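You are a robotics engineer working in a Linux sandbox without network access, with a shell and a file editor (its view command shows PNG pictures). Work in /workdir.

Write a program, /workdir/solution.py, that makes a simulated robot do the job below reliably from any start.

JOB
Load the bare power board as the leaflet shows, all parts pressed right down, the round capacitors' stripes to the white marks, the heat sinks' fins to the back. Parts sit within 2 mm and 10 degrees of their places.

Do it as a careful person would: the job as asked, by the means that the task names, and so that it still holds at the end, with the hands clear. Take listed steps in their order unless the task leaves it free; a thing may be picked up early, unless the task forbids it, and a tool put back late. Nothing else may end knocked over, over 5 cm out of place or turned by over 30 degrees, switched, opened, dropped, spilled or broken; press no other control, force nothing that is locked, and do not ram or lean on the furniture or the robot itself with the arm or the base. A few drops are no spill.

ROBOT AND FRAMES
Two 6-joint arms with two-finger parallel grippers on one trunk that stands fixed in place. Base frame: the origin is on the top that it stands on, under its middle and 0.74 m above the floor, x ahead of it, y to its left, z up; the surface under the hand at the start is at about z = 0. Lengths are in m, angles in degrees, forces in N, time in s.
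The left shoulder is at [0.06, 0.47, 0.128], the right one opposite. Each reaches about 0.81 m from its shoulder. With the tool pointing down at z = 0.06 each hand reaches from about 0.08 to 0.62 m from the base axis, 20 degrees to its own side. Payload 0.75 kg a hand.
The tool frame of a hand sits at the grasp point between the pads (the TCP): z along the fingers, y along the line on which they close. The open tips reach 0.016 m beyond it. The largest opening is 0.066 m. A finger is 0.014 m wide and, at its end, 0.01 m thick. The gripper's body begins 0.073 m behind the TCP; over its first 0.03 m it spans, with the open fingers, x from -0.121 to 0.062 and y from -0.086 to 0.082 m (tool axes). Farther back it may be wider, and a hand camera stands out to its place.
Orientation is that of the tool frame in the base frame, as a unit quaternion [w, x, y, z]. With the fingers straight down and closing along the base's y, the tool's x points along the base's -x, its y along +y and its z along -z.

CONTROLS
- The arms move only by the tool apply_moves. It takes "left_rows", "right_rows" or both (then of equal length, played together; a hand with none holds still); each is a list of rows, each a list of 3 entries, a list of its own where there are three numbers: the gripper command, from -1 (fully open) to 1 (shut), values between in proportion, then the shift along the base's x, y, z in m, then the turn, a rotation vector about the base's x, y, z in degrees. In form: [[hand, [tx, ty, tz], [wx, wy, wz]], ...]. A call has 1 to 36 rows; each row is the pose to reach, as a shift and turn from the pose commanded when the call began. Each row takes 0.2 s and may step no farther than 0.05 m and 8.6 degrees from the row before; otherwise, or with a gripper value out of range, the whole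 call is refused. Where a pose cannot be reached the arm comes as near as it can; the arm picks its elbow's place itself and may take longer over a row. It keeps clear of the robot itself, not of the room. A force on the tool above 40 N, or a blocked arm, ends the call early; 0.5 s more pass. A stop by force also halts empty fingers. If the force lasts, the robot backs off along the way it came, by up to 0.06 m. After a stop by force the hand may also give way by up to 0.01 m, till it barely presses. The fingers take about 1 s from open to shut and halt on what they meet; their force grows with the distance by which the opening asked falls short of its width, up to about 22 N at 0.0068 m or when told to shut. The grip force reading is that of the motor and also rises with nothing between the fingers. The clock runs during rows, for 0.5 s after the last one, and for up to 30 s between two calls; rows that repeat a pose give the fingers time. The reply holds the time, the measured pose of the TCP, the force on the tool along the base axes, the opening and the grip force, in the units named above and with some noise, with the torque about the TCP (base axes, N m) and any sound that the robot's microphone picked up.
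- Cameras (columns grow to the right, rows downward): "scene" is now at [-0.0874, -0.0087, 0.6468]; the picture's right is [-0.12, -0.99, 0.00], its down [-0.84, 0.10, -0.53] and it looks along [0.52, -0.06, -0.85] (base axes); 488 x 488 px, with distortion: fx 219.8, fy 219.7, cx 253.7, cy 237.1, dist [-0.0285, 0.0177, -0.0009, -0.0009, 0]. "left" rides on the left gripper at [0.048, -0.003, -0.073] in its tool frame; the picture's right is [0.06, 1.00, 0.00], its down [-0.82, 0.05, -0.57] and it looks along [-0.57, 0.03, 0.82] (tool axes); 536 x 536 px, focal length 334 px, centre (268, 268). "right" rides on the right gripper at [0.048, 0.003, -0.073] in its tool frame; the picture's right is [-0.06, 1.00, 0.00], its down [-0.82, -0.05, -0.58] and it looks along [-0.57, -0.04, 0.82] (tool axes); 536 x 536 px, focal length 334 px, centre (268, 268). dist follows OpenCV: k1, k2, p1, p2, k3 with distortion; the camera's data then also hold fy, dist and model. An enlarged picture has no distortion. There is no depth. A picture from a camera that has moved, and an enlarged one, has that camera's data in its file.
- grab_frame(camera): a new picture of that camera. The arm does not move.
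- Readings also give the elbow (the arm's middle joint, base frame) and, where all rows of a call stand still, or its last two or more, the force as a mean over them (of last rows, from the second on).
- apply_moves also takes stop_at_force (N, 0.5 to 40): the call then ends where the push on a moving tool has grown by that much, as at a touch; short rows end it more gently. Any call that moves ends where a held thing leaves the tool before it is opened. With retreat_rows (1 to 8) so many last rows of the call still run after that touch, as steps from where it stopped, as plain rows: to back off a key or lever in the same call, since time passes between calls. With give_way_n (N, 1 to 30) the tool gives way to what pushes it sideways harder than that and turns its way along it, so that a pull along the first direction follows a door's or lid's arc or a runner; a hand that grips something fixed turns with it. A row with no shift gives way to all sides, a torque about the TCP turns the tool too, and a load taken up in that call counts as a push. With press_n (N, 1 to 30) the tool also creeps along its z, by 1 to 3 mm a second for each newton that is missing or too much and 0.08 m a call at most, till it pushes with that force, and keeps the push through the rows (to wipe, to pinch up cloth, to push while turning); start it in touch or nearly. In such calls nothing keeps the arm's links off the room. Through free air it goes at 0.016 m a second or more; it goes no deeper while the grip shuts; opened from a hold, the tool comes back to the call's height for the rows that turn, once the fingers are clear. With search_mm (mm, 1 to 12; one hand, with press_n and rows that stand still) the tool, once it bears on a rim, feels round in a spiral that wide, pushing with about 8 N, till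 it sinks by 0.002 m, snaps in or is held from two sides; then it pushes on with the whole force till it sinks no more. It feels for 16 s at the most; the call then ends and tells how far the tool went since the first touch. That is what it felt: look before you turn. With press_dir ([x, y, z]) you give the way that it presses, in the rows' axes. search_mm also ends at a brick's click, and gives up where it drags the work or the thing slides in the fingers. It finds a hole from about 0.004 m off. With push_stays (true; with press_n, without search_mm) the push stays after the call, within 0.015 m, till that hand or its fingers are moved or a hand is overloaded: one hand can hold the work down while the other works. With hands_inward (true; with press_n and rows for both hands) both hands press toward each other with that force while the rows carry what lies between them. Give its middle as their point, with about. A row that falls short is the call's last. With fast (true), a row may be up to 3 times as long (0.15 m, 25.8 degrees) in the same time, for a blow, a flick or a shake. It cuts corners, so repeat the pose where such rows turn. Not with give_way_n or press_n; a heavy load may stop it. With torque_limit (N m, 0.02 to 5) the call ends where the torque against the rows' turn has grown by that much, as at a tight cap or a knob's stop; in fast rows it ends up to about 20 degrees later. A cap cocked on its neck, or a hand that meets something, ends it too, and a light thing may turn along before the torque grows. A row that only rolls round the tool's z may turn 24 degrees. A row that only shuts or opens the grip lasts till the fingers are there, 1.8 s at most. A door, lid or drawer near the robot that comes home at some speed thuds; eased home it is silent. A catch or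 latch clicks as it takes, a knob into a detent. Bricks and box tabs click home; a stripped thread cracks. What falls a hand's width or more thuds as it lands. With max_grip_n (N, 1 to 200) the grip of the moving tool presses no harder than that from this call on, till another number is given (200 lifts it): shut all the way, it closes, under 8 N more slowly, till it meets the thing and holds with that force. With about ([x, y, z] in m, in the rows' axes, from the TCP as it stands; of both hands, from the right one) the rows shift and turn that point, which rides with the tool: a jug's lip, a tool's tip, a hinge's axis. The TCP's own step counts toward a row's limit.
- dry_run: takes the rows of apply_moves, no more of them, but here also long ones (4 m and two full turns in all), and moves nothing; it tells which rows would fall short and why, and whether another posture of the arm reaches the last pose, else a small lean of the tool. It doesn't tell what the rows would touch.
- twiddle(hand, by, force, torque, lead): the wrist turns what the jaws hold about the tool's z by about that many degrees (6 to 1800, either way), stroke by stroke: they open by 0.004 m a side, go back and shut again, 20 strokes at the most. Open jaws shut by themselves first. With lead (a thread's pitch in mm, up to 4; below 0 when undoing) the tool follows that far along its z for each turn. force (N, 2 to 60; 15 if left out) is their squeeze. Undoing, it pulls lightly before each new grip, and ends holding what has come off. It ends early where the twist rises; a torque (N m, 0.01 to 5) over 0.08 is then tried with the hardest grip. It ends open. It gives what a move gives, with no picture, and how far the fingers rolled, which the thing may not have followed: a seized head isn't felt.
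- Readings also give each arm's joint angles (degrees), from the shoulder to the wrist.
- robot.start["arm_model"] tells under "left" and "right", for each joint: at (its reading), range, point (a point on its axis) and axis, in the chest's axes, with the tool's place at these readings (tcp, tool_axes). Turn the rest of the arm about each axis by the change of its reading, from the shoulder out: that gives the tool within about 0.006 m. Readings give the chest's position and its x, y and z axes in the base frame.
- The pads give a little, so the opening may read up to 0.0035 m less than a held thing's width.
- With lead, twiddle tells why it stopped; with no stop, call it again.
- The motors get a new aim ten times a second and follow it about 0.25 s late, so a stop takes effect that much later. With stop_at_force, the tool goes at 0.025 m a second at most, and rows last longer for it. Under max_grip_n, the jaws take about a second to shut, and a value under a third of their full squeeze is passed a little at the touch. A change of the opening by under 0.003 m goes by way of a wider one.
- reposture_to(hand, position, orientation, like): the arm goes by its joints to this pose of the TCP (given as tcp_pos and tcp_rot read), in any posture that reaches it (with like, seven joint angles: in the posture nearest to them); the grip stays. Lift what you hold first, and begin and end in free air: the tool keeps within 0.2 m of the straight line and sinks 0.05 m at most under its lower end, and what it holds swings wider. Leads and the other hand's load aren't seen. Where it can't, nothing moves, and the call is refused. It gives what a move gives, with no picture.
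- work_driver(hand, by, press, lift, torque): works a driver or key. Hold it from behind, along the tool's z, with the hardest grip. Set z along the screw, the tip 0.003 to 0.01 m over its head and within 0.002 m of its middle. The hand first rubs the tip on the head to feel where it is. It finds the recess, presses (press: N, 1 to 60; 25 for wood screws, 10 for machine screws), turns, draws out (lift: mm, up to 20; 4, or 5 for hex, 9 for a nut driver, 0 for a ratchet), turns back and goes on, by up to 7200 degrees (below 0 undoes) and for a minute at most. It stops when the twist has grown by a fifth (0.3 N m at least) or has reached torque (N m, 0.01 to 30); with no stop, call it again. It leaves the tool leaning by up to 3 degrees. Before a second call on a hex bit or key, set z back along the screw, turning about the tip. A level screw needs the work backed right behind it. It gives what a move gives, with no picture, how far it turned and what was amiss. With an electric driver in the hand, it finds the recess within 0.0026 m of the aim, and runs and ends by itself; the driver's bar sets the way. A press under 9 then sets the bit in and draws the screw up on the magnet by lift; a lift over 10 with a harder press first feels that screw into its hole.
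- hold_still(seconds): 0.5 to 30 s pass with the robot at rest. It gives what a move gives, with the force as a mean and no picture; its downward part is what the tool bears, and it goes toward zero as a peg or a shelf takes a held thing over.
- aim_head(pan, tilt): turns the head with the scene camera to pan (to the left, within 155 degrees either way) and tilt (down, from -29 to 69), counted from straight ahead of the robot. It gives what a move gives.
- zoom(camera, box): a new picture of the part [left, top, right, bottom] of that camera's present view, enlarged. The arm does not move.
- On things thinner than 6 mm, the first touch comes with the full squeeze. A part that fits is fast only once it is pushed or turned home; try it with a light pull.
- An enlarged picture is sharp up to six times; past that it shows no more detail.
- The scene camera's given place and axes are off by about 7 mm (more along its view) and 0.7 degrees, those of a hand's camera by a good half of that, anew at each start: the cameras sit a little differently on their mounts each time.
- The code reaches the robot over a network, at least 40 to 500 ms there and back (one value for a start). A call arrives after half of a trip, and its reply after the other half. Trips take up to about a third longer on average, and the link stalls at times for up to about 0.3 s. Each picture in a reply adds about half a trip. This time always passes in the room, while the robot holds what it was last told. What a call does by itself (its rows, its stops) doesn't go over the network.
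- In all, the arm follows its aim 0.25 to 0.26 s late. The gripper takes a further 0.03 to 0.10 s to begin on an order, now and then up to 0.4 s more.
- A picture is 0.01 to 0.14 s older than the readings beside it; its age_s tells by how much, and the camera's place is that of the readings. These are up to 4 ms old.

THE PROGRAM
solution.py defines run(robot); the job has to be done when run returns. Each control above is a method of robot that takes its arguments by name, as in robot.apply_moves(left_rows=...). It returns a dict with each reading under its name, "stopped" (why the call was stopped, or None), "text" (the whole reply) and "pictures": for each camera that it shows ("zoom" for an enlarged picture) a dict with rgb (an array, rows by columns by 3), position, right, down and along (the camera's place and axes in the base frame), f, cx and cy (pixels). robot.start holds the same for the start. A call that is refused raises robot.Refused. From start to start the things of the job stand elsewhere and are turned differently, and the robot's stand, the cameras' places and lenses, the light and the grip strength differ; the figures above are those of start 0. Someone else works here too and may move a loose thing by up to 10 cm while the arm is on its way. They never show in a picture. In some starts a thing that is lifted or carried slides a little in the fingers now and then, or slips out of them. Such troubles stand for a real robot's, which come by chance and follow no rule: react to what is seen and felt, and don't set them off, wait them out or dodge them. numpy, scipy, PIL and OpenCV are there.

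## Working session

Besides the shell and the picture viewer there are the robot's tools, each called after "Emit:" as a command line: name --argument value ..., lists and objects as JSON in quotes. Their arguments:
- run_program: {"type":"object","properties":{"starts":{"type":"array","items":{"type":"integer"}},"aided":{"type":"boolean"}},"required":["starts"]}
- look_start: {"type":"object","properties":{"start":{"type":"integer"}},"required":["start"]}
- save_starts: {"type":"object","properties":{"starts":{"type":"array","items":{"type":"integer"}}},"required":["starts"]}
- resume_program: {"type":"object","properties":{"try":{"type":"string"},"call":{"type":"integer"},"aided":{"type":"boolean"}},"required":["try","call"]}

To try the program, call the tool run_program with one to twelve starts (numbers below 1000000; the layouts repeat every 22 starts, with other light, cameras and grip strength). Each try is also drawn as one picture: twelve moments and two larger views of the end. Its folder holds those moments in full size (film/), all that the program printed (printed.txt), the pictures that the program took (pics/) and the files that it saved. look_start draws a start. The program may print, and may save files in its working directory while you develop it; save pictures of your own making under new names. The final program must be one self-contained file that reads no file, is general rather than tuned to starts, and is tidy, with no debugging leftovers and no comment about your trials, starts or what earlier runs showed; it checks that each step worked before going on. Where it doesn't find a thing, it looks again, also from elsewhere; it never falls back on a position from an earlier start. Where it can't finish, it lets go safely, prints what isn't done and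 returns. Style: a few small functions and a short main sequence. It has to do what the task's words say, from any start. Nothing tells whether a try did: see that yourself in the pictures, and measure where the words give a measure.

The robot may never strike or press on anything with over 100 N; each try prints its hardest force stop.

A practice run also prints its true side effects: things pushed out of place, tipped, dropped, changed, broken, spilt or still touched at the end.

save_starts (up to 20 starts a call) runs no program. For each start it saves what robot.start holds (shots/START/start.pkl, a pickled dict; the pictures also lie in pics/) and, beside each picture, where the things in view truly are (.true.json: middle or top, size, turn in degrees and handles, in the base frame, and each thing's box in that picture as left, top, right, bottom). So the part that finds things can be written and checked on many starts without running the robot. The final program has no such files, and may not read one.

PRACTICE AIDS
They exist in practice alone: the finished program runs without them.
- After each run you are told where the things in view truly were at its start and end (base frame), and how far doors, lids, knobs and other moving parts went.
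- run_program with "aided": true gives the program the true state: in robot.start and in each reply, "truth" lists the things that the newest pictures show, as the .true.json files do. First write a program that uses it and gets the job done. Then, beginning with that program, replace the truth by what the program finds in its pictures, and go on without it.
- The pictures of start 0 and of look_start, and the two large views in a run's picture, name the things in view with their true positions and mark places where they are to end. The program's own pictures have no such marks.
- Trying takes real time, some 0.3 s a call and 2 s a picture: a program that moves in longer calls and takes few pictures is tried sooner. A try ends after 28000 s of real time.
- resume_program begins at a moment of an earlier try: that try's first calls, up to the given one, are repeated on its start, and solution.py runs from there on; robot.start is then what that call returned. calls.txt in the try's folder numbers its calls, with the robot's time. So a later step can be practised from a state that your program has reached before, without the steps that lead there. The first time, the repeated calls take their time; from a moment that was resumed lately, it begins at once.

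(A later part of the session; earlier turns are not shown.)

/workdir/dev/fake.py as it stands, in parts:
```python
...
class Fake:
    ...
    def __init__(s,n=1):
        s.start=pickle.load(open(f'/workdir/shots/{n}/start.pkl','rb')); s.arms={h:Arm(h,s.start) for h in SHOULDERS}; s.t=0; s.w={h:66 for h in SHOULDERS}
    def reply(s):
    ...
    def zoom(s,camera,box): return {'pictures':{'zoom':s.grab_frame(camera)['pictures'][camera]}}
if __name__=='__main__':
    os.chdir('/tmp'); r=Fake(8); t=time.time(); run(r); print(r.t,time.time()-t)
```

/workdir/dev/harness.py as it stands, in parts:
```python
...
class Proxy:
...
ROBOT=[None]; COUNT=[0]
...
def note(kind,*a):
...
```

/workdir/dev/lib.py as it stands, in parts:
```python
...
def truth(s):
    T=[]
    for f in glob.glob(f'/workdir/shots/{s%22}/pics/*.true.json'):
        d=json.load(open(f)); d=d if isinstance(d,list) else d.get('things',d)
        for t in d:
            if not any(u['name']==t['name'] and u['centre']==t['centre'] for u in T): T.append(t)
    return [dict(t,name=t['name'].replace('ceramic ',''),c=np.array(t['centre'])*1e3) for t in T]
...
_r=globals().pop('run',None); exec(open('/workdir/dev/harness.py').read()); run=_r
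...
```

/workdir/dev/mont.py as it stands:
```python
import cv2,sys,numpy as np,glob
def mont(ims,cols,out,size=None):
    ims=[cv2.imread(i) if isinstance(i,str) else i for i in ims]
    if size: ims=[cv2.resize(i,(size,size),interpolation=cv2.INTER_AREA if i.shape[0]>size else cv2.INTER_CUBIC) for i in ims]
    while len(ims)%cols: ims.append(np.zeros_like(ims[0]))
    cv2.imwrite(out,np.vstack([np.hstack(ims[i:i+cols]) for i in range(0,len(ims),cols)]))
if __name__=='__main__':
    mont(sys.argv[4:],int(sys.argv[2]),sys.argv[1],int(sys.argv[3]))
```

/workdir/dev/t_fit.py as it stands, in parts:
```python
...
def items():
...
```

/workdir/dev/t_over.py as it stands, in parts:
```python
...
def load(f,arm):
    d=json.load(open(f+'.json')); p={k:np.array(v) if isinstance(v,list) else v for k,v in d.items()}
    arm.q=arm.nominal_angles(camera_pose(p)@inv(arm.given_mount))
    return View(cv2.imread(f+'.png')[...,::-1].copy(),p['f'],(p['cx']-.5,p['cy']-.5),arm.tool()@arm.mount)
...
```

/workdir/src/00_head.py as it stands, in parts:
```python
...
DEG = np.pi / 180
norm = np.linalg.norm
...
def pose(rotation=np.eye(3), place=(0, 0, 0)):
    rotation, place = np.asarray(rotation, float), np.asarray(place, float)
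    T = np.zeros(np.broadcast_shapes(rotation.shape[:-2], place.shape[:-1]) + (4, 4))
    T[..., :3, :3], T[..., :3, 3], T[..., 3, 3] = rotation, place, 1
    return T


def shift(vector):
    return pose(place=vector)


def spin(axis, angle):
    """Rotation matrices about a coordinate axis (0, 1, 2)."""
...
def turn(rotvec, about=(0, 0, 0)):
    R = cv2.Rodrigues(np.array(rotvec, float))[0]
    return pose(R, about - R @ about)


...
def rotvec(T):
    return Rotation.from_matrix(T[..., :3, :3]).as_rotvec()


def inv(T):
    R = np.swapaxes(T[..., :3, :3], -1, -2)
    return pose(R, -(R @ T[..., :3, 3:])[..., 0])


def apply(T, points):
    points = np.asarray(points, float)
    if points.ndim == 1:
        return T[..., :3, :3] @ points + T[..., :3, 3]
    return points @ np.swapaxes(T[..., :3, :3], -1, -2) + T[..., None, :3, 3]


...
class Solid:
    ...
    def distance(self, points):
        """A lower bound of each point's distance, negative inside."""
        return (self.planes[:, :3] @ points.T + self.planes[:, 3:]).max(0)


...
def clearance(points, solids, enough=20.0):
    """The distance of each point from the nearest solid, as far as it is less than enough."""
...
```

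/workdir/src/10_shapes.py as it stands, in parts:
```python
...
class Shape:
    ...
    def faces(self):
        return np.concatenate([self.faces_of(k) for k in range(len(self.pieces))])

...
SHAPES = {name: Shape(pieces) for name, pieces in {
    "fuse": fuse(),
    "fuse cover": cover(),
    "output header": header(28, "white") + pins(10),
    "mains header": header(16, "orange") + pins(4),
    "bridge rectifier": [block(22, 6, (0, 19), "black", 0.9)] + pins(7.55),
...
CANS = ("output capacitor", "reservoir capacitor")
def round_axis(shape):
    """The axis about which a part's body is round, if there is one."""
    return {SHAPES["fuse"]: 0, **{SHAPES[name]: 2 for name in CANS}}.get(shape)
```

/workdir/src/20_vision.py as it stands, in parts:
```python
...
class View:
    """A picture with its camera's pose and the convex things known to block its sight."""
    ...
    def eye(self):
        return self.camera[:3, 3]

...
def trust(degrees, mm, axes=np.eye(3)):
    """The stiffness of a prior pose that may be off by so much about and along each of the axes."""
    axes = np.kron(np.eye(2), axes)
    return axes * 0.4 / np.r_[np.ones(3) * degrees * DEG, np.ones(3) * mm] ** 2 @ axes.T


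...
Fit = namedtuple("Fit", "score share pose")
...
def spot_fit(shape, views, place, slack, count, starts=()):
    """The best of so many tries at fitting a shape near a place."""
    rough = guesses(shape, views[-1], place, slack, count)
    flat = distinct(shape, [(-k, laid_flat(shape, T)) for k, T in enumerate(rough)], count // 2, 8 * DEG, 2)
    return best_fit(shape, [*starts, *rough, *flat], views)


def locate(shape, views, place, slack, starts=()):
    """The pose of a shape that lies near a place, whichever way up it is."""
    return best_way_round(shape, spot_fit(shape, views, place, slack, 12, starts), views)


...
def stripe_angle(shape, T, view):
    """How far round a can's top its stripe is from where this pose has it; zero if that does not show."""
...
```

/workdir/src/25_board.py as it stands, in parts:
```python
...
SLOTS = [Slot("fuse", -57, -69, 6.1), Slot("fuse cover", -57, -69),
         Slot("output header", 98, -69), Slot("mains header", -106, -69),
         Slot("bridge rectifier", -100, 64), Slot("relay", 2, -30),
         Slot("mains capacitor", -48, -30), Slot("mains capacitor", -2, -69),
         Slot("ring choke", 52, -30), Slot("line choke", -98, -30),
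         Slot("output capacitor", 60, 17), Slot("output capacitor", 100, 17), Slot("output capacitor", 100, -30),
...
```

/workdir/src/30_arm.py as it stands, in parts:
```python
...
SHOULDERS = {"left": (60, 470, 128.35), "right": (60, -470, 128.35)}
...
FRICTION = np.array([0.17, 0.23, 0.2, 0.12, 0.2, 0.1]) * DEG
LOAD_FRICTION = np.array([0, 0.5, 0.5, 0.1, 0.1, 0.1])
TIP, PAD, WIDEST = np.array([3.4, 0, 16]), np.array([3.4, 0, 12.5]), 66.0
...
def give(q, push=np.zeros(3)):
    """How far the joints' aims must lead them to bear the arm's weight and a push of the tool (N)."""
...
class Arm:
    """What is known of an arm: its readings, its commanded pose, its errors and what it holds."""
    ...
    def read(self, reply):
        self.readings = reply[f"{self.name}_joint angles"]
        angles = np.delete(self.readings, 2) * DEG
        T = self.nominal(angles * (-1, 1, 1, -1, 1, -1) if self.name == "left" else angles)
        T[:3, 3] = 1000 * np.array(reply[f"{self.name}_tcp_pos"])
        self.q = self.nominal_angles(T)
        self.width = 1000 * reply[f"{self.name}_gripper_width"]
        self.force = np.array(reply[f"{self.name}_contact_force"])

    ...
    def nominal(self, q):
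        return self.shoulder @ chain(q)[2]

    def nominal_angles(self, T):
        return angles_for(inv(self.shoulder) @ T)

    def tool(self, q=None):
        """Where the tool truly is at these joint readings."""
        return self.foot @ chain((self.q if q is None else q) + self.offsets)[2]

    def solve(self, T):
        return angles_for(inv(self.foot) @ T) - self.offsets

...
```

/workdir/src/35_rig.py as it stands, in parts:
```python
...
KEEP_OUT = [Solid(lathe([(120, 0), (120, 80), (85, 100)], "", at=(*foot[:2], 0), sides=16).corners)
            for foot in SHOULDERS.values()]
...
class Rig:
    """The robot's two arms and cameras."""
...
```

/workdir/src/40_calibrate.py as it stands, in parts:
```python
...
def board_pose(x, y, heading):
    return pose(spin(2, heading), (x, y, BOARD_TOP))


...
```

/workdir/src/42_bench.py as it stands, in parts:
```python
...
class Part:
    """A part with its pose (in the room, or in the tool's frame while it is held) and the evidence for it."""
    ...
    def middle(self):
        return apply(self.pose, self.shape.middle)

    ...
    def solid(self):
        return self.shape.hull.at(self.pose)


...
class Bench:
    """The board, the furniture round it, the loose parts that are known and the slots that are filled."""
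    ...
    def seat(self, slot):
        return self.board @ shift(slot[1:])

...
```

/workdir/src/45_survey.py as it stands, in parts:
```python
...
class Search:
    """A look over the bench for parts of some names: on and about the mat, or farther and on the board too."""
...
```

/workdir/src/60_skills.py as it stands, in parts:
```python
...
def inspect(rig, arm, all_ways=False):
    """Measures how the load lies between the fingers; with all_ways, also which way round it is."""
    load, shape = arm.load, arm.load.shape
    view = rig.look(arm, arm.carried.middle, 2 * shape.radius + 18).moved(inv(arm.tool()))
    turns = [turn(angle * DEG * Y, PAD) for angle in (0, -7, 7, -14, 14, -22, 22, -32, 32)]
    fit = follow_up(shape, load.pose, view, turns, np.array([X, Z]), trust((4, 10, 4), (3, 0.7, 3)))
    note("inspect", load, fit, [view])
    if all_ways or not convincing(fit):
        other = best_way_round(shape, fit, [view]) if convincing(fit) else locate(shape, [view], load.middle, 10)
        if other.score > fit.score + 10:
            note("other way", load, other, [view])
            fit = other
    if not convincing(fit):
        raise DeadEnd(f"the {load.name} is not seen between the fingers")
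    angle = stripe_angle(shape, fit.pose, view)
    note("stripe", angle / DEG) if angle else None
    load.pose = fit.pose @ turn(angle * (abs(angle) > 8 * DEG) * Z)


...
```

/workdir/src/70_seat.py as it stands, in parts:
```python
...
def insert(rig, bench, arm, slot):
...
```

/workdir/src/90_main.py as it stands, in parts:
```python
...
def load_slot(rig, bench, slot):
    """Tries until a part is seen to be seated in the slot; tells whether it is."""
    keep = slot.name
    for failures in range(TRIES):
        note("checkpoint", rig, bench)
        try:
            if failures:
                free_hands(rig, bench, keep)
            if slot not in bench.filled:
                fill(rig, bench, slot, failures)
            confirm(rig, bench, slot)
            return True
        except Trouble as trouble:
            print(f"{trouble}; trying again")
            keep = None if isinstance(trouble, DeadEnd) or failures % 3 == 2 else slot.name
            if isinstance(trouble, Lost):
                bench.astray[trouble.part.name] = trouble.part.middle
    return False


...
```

```bash
cd /workdir; python3 - <<'E'
def sub(f,a,b):
    t=open(f).read(); assert t.count(a)==1,(f,a,t.count(a))
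    open(f,'w').write(t.replace(a,b))
open('src/20_vision.py','a').write('''

def by_stripe(shape, fit, views):
    """A can's fit turned to where a view shows its stripe."""
    for view in views:
        angle = stripe_angle(shape, fit.pose, view)
        if abs(angle) > 12 * DEG:
            note("stripe", angle / DEG)
            return best_fit(shape, [fit.pose @ turn(angle * Z)], views, reaches=(1, 0.7, 0.5), stiffness=trust(6, 1))
    return fit
''')
sub('src/20_vision.py','''    return best_way_round(shape, spot_fit(shape, views, place, slack, 12, starts), views)''','''    return by_stripe(shape, best_way_round(shape, spot_fit(shape, views, place, slack, 12, starts), views), views)''')
sub('src/60_skills.py','''    angle = stripe_angle(shape, fit.pose, view)
    note("stripe", angle / DEG) if angle else None
    load.pose = fit.pose @ turn(angle * (abs(angle) > 8 * DEG) * Z)
''','''    load.pose = by_stripe(shape, fit, [view]).pose
''')
E
cat > dev/sim.py <<'E'
"""Offline stand-in: kinematics with friction, parts that follow the fingers, vision replaced by the truth. Tests the logic only."""
from lib import *
import lib
G=globals()
class Fake:
    class Refused(Exception): pass
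    def __init__(s,n,world):
        s.start=pickle.load(open(f'/workdir/shots/{n}/start.pkl','rb')); s.arms={h:Arm(h,s.start) for h in SHOULDERS}; s.t=0; s.w={h:66 for h in SHOULDERS}; s.world=world; s.held={}; s.rng=np.random.default_rng(n)
    def reply(s,stopped=None):
        r={'stopped':stopped,'text':'','time':s.t}
        for h,a in s.arms.items():
            q=a.q/DEG*((-1,1,1,-1,1,-1) if h=='left' else 1)
            r.update({h+'_joint angles':np.insert(q,2,0),h+'_tcp_pos':a.nominal(a.q)[:3,3]/1e3,h+'_gripper_width':s.w[h]/1e3,h+'_contact_force':[0,0,0]})
        return r
    def reposture_to(s,hand,position,orientation,like):
        s.arms[hand].aim=pose(Rotation.from_quat(np.roll(orientation,-1)).as_matrix(),np.array(position)*1e3); s.t+=.8; return s.reply()
    def apply_moves(s,**k):
        stopped=None
        for h,a in s.arms.items():
            rows=k.get(h+'_rows')
            if rows is None: continue
            assert len(rows)<=36; prev=a.aim; n=len(rows)
            for g,t,w in rows:
                T=pose(Rotation.from_rotvec(w,degrees=True).as_matrix()@a.aim[:3,:3],a.aim[:3,3]+np.array(t)*1e3)
                assert norm(T[:3,3]-prev[:3,3])<50 and norm(rotvec(T@inv(prev)))<8.6*DEG; prev=T
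                q=a.nominal_angles(shift(s.rng.normal(0,.4,3))@T); gv=give(q); d=q-gv-a.q; f=FRICTION+LOAD_FRICTION*abs(gv); a.q=a.q+d-np.clip(d,-f,f)
            a.aim=T; want=(1-g)*33
            if h in s.held:
                p,rel=s.held[h]; p.pose=a.tool()@rel
                if 'press_n' in k:
                    slot=min((x for x in SLOTS if x.name==p.name),key=lambda x:norm(BENCH.seat(x)[:3,3]-p.pose[:3,3])); dz=BENCH.seat(slot)[2,3]-p.pose[2,3]
                    a.q=a.solve(shift(dz*Z)@a.tool()); p.pose=a.tool()@rel
                if want>0: del s.held[h]
                elif n>8 and len(s.held)==1 and s.rng.random()<DROP:
                    del s.held[h]; stopped='dropped'; p.pose=pose(spin(2,s.rng.uniform(0,7))@spin(0,np.pi/2),(s.rng.uniform(250,420),BENCH.board[1,3]+s.rng.choice([-1,1])*s.rng.uniform(200,380),0)); p.pose[2,3]=15-apply(p.pose,p.shape.corners)[:,2].min()
            if h not in s.held:
                if want==0 and s.w[h]>0:
                    for p in s.world:
                        if p.solid.distance(apply(a.tool(),PAD)[None])[0]<1.5:
                            s.held[h]=(p,inv(a.tool())@p.pose); want=np.ptp(apply(s.held[h][1],p.shape.corners)[:,1])-.8; break
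                s.w[h]=want
        s.t+=0.2*n+0.7; return s.reply(stopped)
def true_fit(shape,place,within):
    ps=[p for p in WORLD if p.shape is shape and norm(p.middle-place)<within]
    return Fit(60,.8,ps[0].pose.copy()) if ps else Fit(-5,.2,shift(place))
MOVED=[np.eye(4)]
class V(View):
    def moved(s,T): MOVED[0]=T; v=View.moved(s,T); v.T=T; return v
def look(rig,arm,at=None,span=70):
    rig.robot._r.t+=.4; return V(np.zeros((536,536,3),np.uint8),334,(267.5,267.5),arm.tool()@arm.mount)
def in_frame(shape,place,view,within):
    T=getattr(view,'T',np.eye(4)); f=true_fit(shape,apply(inv(T),place),within); return f._replace(pose=T@f.pose)
def parts(self,near):
    for p in WORLD:
        if p.name in self.names and not any(norm(p.middle-o.middle)<10 for o in self.bench.loose+self.bench.seated):
            self.bench.loose.append(Part(p.name,p.pose.copy(),50)); yield self.bench.loose[-1]
Rig.look=look; Search.parts=parts
D=vars(lib)
D.update(locate=lambda sh,views,place,slack,starts=():in_frame(sh,place,views[0],slack+5),follow_up=lambda sh,T,view,*a:in_frame(sh,apply(T,sh.middle),view,8),
  best_way_round=lambda sh,fit,views:fit,by_stripe=lambda sh,fit,views:fit,stripe_angle=lambda *a:0,check_board=lambda *a:None,measure_furniture=lambda *a:None,
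  best_fit=lambda sh,starts,views,**k:in_frame(sh,apply(starts[0],sh.middle),views[0],8),calibrate=lambda rig:BENCH.board)
_note=D['note']
D['note']=lambda kind,*a: None if kind in('checkpoint','reply') or (len(a)==3 and isinstance(a[1],Fit)) or kind not in SHOW else _note(kind,*a)
if __name__=='__main__':
    n=int(sys.argv[1]); DROP=float(sys.argv[2]); SHOW=sys.argv[3:]; rng=np.random.default_rng(n); os.chdir('/tmp')
    b=[t for t in truth(n) if 'board' in t['name']][0]; BENCH=Bench(board_pose(*b['c'][:2],rng.choice([-1,1])*np.pi/2+rng.uniform(-.17,.17))); WORLD=[]
    for slot in SLOTS:
        while True:
            sh=SHAPES[slot.name]; R=spin(2,rng.uniform(0,7))@[spin(0,90*DEG),spin(0,-90*DEG),spin(0,np.pi),spin(1,90*DEG)][rng.integers(2 if round_axis(sh) is not None else 4)]@(spin(2,rng.uniform(0,7)) if slot.name in CANS else np.eye(3))
            p=Part(slot.name,pose(R,(*(b['c'][:2]+rng.uniform((-215,-510),(200,510))),100)))
            c=apply(p.pose,sh.corners); lift=c[:,2].min()
            for h in (0,7,15):
                p.pose[2,3]=100-lift+h; pts=apply(p.pose,np.r_[sh.corners,sh.faces[:,:3]])
                if clearance(pts,BENCH.furniture).min()>-.01: break
            else: continue
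            if clearance(pts,[o.solid for o in WORLD]+KEEP_OUT+[BENCH.leaflet]).min()>2 and p.middle[0]>90: WORLD.append(p); break
    r=ROBOT[0]=Proxy(Fake(n,WORLD)); t=time.process_time(); D['run'](r); print('sim time %.0f calls %d cpu %.0f'%(r.t,r.n,time.process_time()-t))
E
cd dev; (python3 sim.py 0 0.03 pick > /tmp/s0.txt 2>&1 &  python3 sim.py 5 0.03 pick > /tmp/s1.txt 2>&1; wait); cut -c1-150 /tmp/s0.txt /tmp/s1.txt
```

```text
a step is out of the left arm's reach; trying again
a step is out of the left arm's reach; trying again
a step is out of the left arm's reach; trying again
a step is out of the left arm's reach; trying again
a step is out of the left arm's reach; trying again
a step is out of the left arm's reach; trying again
a step is out of the left arm's reach; trying again
a step is out of the left arm's reach; trying again
a step is out of the left arm's reach; trying again
a step is out of the left arm's reach; trying again
not loaded: fuse, fuse cover, output header, mains header, bridge rectifier, relay, mains capacitor, mains capacitor, ring choke, line choke, output c
sim time 156 calls 43 cpu 14
3 7 pick fuse 5.41 right (0.0 1.0 0.0) (0.0 0.0 1.0) (0.0 -1.0 0.0) (0.0 2.5 -0.0)
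a step is out of the right arm's reach; trying again
6 15 pick fuse 5.43 right (0.0 1.0 0.0) (0.0 0.0 1.0) (0.0 -1.0 0.0) (0.0 2.5 -0.0)
a step is out of the right arm's reach; trying again
9 26 pick fuse 7.22 right (0.0 1.0 0.0) (0.0 0.0 1.0) (0.0 -1.0 0.0) (0.0 2.5 -0.0)
a step is out of the right arm's reach; trying again
12 36 pick fuse 6.64 right (0.0 1.0 0.0) (0.0 0.5 0.9) (0.3 -0.8 0.5) (-0.1 0.2 -0.1)
a step is out of the right arm's reach; trying again
16 48 pick fuse 5.82 right (0.0 1.0 0.0) (0.0 0.5 0.9) (-0.3 -0.8 0.5) (0.1 0.2 -0.1)
a step is out of the right arm's reach; trying again
20 58 pick fuse 6.63 right (0.0 1.0 0.0) (0.0 -0.5 -0.9) (0.0 -0.9 0.5) (-0.0 2.2 -1.2)
a step is out of the right arm's reach; trying again
24 71 pick fuse 6.77 right (0.0 1.0 0.0) (0.0 0.5 0.9) (-0.3 -0.8 0.5) (0.1 0.2 -0.1)
a step is out of the right arm's reach; trying again
28 83 pick fuse 6.09 right (0.0 1.0 0.0) (0.0 0.5 0.9) (-0.3 -0.8 0.5) (0.1 0.2 -0.1)
a step is out of the right arm's reach; trying again
32 94 pick fuse 6.46 right (0.0 1.0 0.0) (0.0 -0.5 -0.9) (0.3 -0.8 0.5) (-0.1 0.2 -0.1)
a step is out of the right arm's reach; trying again
36 107 pick fuse 5.58 right (0.0 1.0 0.0) (0.0 0.5 0.9) (-0.3 -0.8 0.5) (0.1 0.2 -0.1)
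a step is out of the right arm's reach; trying again
not loaded: fuse, fuse cover, output header, mains header, bridge rectifier, relay, mains capacitor, mains capacitor, ring choke, line choke, output c
sim time 117 calls 40 cpu 12
```

```bash
cd /workdir; ls; ls src dev | head -120; wc -l src/*; cat dev/sim.py
```

```text
dev
pics
runs
shots
solution.py
src
start0
dev:
__pycache__
build.py
cal0.py
cal1.py
dbg
ex.py
exp1.py
exp2.py
exp3.py
exp4.py
exp5.py
exp6.py
exp7.py
exp8.py
fake.py
harness.py
kin0.py
lay.py
lib.py
mont.py
sim.py
src_before_019
st2.py
stiff.py
t_board.py
t_clip.py
t_cls.py
t_cls2.py
t_cov.py
t_cov2.py
t_creep.py
t_creep2.py
t_dims.py
t_fit.py
t_fix.py
t_follow.py
t_joint.py
t_joint2.py
t_lea.py
t_over.py
t_plan.py
t_prof.py
t_raw.py
t_self.py
t_short.py
t_spots.py
t_stripe.py
t_sur.py
t_x.py

src:
00_head.py
10_shapes.py
20_vision.py
25_board.py
30_arm.py
35_rig.py
40_calibrate.py
42_bench.py
45_survey.py
50_plan.py
60_skills.py
70_seat.py
90_main.py
   156 src/00_head.py
   202 src/10_shapes.py
   378 src/20_vision.py
    75 src/25_board.py
   174 src/30_arm.py
   254 src/35_rig.py
    77 src/40_calibrate.py
    75 src/42_bench.py
   157 src/45_survey.py
   231 src/50_plan.py
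   150 src/60_skills.py
   131 src/70_seat.py
   120 src/90_main.py
  2180 total
"""Offline stand-in: kinematics with friction, parts that follow the fingers, vision replaced by the truth. Tests the logic only."""
from lib import *
import lib
G=globals()
class Fake:
    class Refused(Exception): pass
    def __init__(s,n,world):
        s.start=pickle.load(open(f'/workdir/shots/{n}/start.pkl','rb')); s.arms={h:Arm(h,s.start) for h in SHOULDERS}; s.t=0; s.w={h:66 for h in SHOULDERS}; s.world=world; s.held={}; s.rng=np.random.default_rng(n)
    def reply(s,stopped=None):
        r={'stopped':stopped,'text':'','time':s.t}
        for h,a in s.arms.items():
            q=a.q/DEG*((-1,1,1,-1,1,-1) if h=='left' else 1)
            r.update({h+'_joint angles':np.insert(q,2,0),h+'_tcp_pos':a.nominal(a.q)[:3,3]/1e3,h+'_gripper_width':s.w[h]/1e3,h+'_contact_force':[0,0,0]})
        return r
    def reposture_to(s,hand,position,orientation,like):
        s.arms[hand].aim=pose(Rotation.from_quat(np.roll(orientation,-1)).as_matrix(),np.array(position)*1e3); s.t+=.8; return s.reply()
    def apply_moves(s,**k):
        stopped=None
        for h,a in s.arms.items():
            rows=k.get(h+'_rows')
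            if rows is None: continue
            assert len(rows)<=36; prev=a.aim; n=len(rows)
            for g,t,w in rows:
                T=pose(Rotation.from_rotvec(w,degrees=True).as_matrix()@a.aim[:3,:3],a.aim[:3,3]+np.array(t)*1e3)
                assert norm(T[:3,3]-prev[:3,3])<50 and norm(rotvec(T@inv(prev)))<8.6*DEG; prev=T
                q=a.nominal_angles(shift(s.rng.normal(0,.4,3))@T); gv=give(q); d=q-gv-a.q; f=FRICTION+LOAD_FRICTION*abs(gv); a.q=a.q+d-np.clip(d,-f,f)
            a.aim=T; want=(1-g)*33
            if h in s.held:
                p,rel=s.held[h]; p.pose=a.tool()@rel
                if 'press_n' in k:
                    slot=min((x for x in SLOTS if x.name==p.name),key=lambda x:norm(BENCH.seat(x)[:3,3]-p.pose[:3,3])); dz=BENCH.seat(slot)[2,3]-p.pose[2,3]
                    a.q=a.solve(shift(dz*Z)@a.tool()); p.pose=a.tool()@rel
                if want>0: del s.held[h]
                elif n>8 and len(s.held)==1 and s.rng.random()<DROP:
                    del s.held[h]; stopped='dropped'; p.pose=pose(spin(2,s.rng.uniform(0,7))@spin(0,np.pi/2),(s.rng.uniform(250,420),BENCH.board[1,3]+s.rng.choice([-1,1])*s.rng.uniform(200,380),0)); p.pose[2,3]=15-apply(p.pose,p.shape.corners)[:,2].min()
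            if h not in s.held:
                if want==0 and s.w[h]>0:
                    for p in s.world:
                        if p.solid.distance(apply(a.tool(),PAD)[None])[0]<1.5:
                            s.held[h]=(p,inv(a.tool())@p.pose); want=np.ptp(apply(s.held[h][1],p.shape.corners)[:,1])-.8; break
                s.w[h]=want
        s.t+=0.2*n+0.7; return s.reply(stopped)
def true_fit(shape,place,within):
    ps=[p for p in WORLD if p.shape is shape and norm(p.middle-place)<within]
    return Fit(60,.8,ps[0].pose.copy()) if ps else Fit(-5,.2,shift(place))
MOVED=[np.eye(4)]
class V(View):
    def moved(s,T): MOVED[0]=T; v=View.moved(s,T); v.T=T; return v
def look(rig,arm,at=None,span=70):
    rig.robot._r.t+=.4; return V(np.zeros((536,536,3),np.uint8),334,(267.5,267.5),arm.tool()@arm.mount)
def in_frame(shape,place,view,within):
    T=getattr(view,'T',np.eye(4)); f=true_fit(shape,apply(inv(T),place),within); return f._replace(pose=T@f.pose)
def parts(self,near):
    for p in WORLD:
        if p.name in self.names and not any(norm(p.middle-o.middle)<10 for o in self.bench.loose+self.bench.seated):
            self.bench.loose.append(Part(p.name,p.pose.copy(),50)); yield self.bench.loose[-1]
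Rig.look=look; Search.parts=parts
D=vars(lib)
D.update(locate=lambda sh,views,place,slack,starts=():in_frame(sh,place,views[0],slack+5),follow_up=lambda sh,T,view,*a:in_frame(sh,apply(T,sh.middle),view,8),
  best_way_round=lambda sh,fit,views:fit,by_stripe=lambda sh,fit,views:fit,stripe_angle=lambda *a:0,check_board=lambda *a:None,measure_furniture=lambda *a:None,
  best_fit=lambda sh,starts,views,**k:in_frame(sh,apply(starts[0],sh.middle),views[0],8),calibrate=lambda rig:BENCH.board)
_note=D['note']
D['note']=lambda kind,*a: None if kind in('checkpoint','reply') or (len(a)==3 and isinstance(a[1],Fit)) or kind not in SHOW else _note(kind,*a)
if __name__=='__main__':
    n=int(sys.argv[1]); DROP=float(sys.argv[2]); SHOW=sys.argv[3:]; rng=np.random.default_rng(n); os.chdir('/tmp')
    b=[t for t in truth(n) if 'board' in t['name']][0]; BENCH=Bench(board_pose(*b['c'][:2],rng.choice([-1,1])*np.pi/2+rng.uniform(-.17,.17))); WORLD=[]
    for slot in SLOTS:
        while True:
            sh=SHAPES[slot.name]; R=spin(2,rng.uniform(0,7))@[spin(0,90*DEG),spin(0,-90*DEG),spin(0,np.pi),spin(1,90*DEG)][rng.integers(2 if round_axis(sh) is not None else 4)]@(spin(2,rng.uniform(0,7)) if slot.name in CANS else np.eye(3))
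            p=Part(slot.name,pose(R,(*(b['c'][:2]+rng.uniform((-215,-510),(200,510))),100)))
            c=apply(p.pose,sh.corners); lift=c[:,2].min()
            for h in (0,7,15):
                p.pose[2,3]=100-lift+h; pts=apply(p.pose,np.r_[sh.corners,sh.faces[:,:3]])
                if clearance(pts,BENCH.furniture).min()>-.01: break
            else: continue
            if clearance(pts,[o.solid for o in WORLD]+KEEP_OUT+[BENCH.leaflet]).min()>2 and p.middle[0]>90: WORLD.append(p); break
    r=ROBOT[0]=Proxy(Fake(n,WORLD)); t=time.process_time(); D['run'](r); print('sim time %.0f calls %d cpu %.0f'%(r.t,r.n,time.process_time()-t))
```

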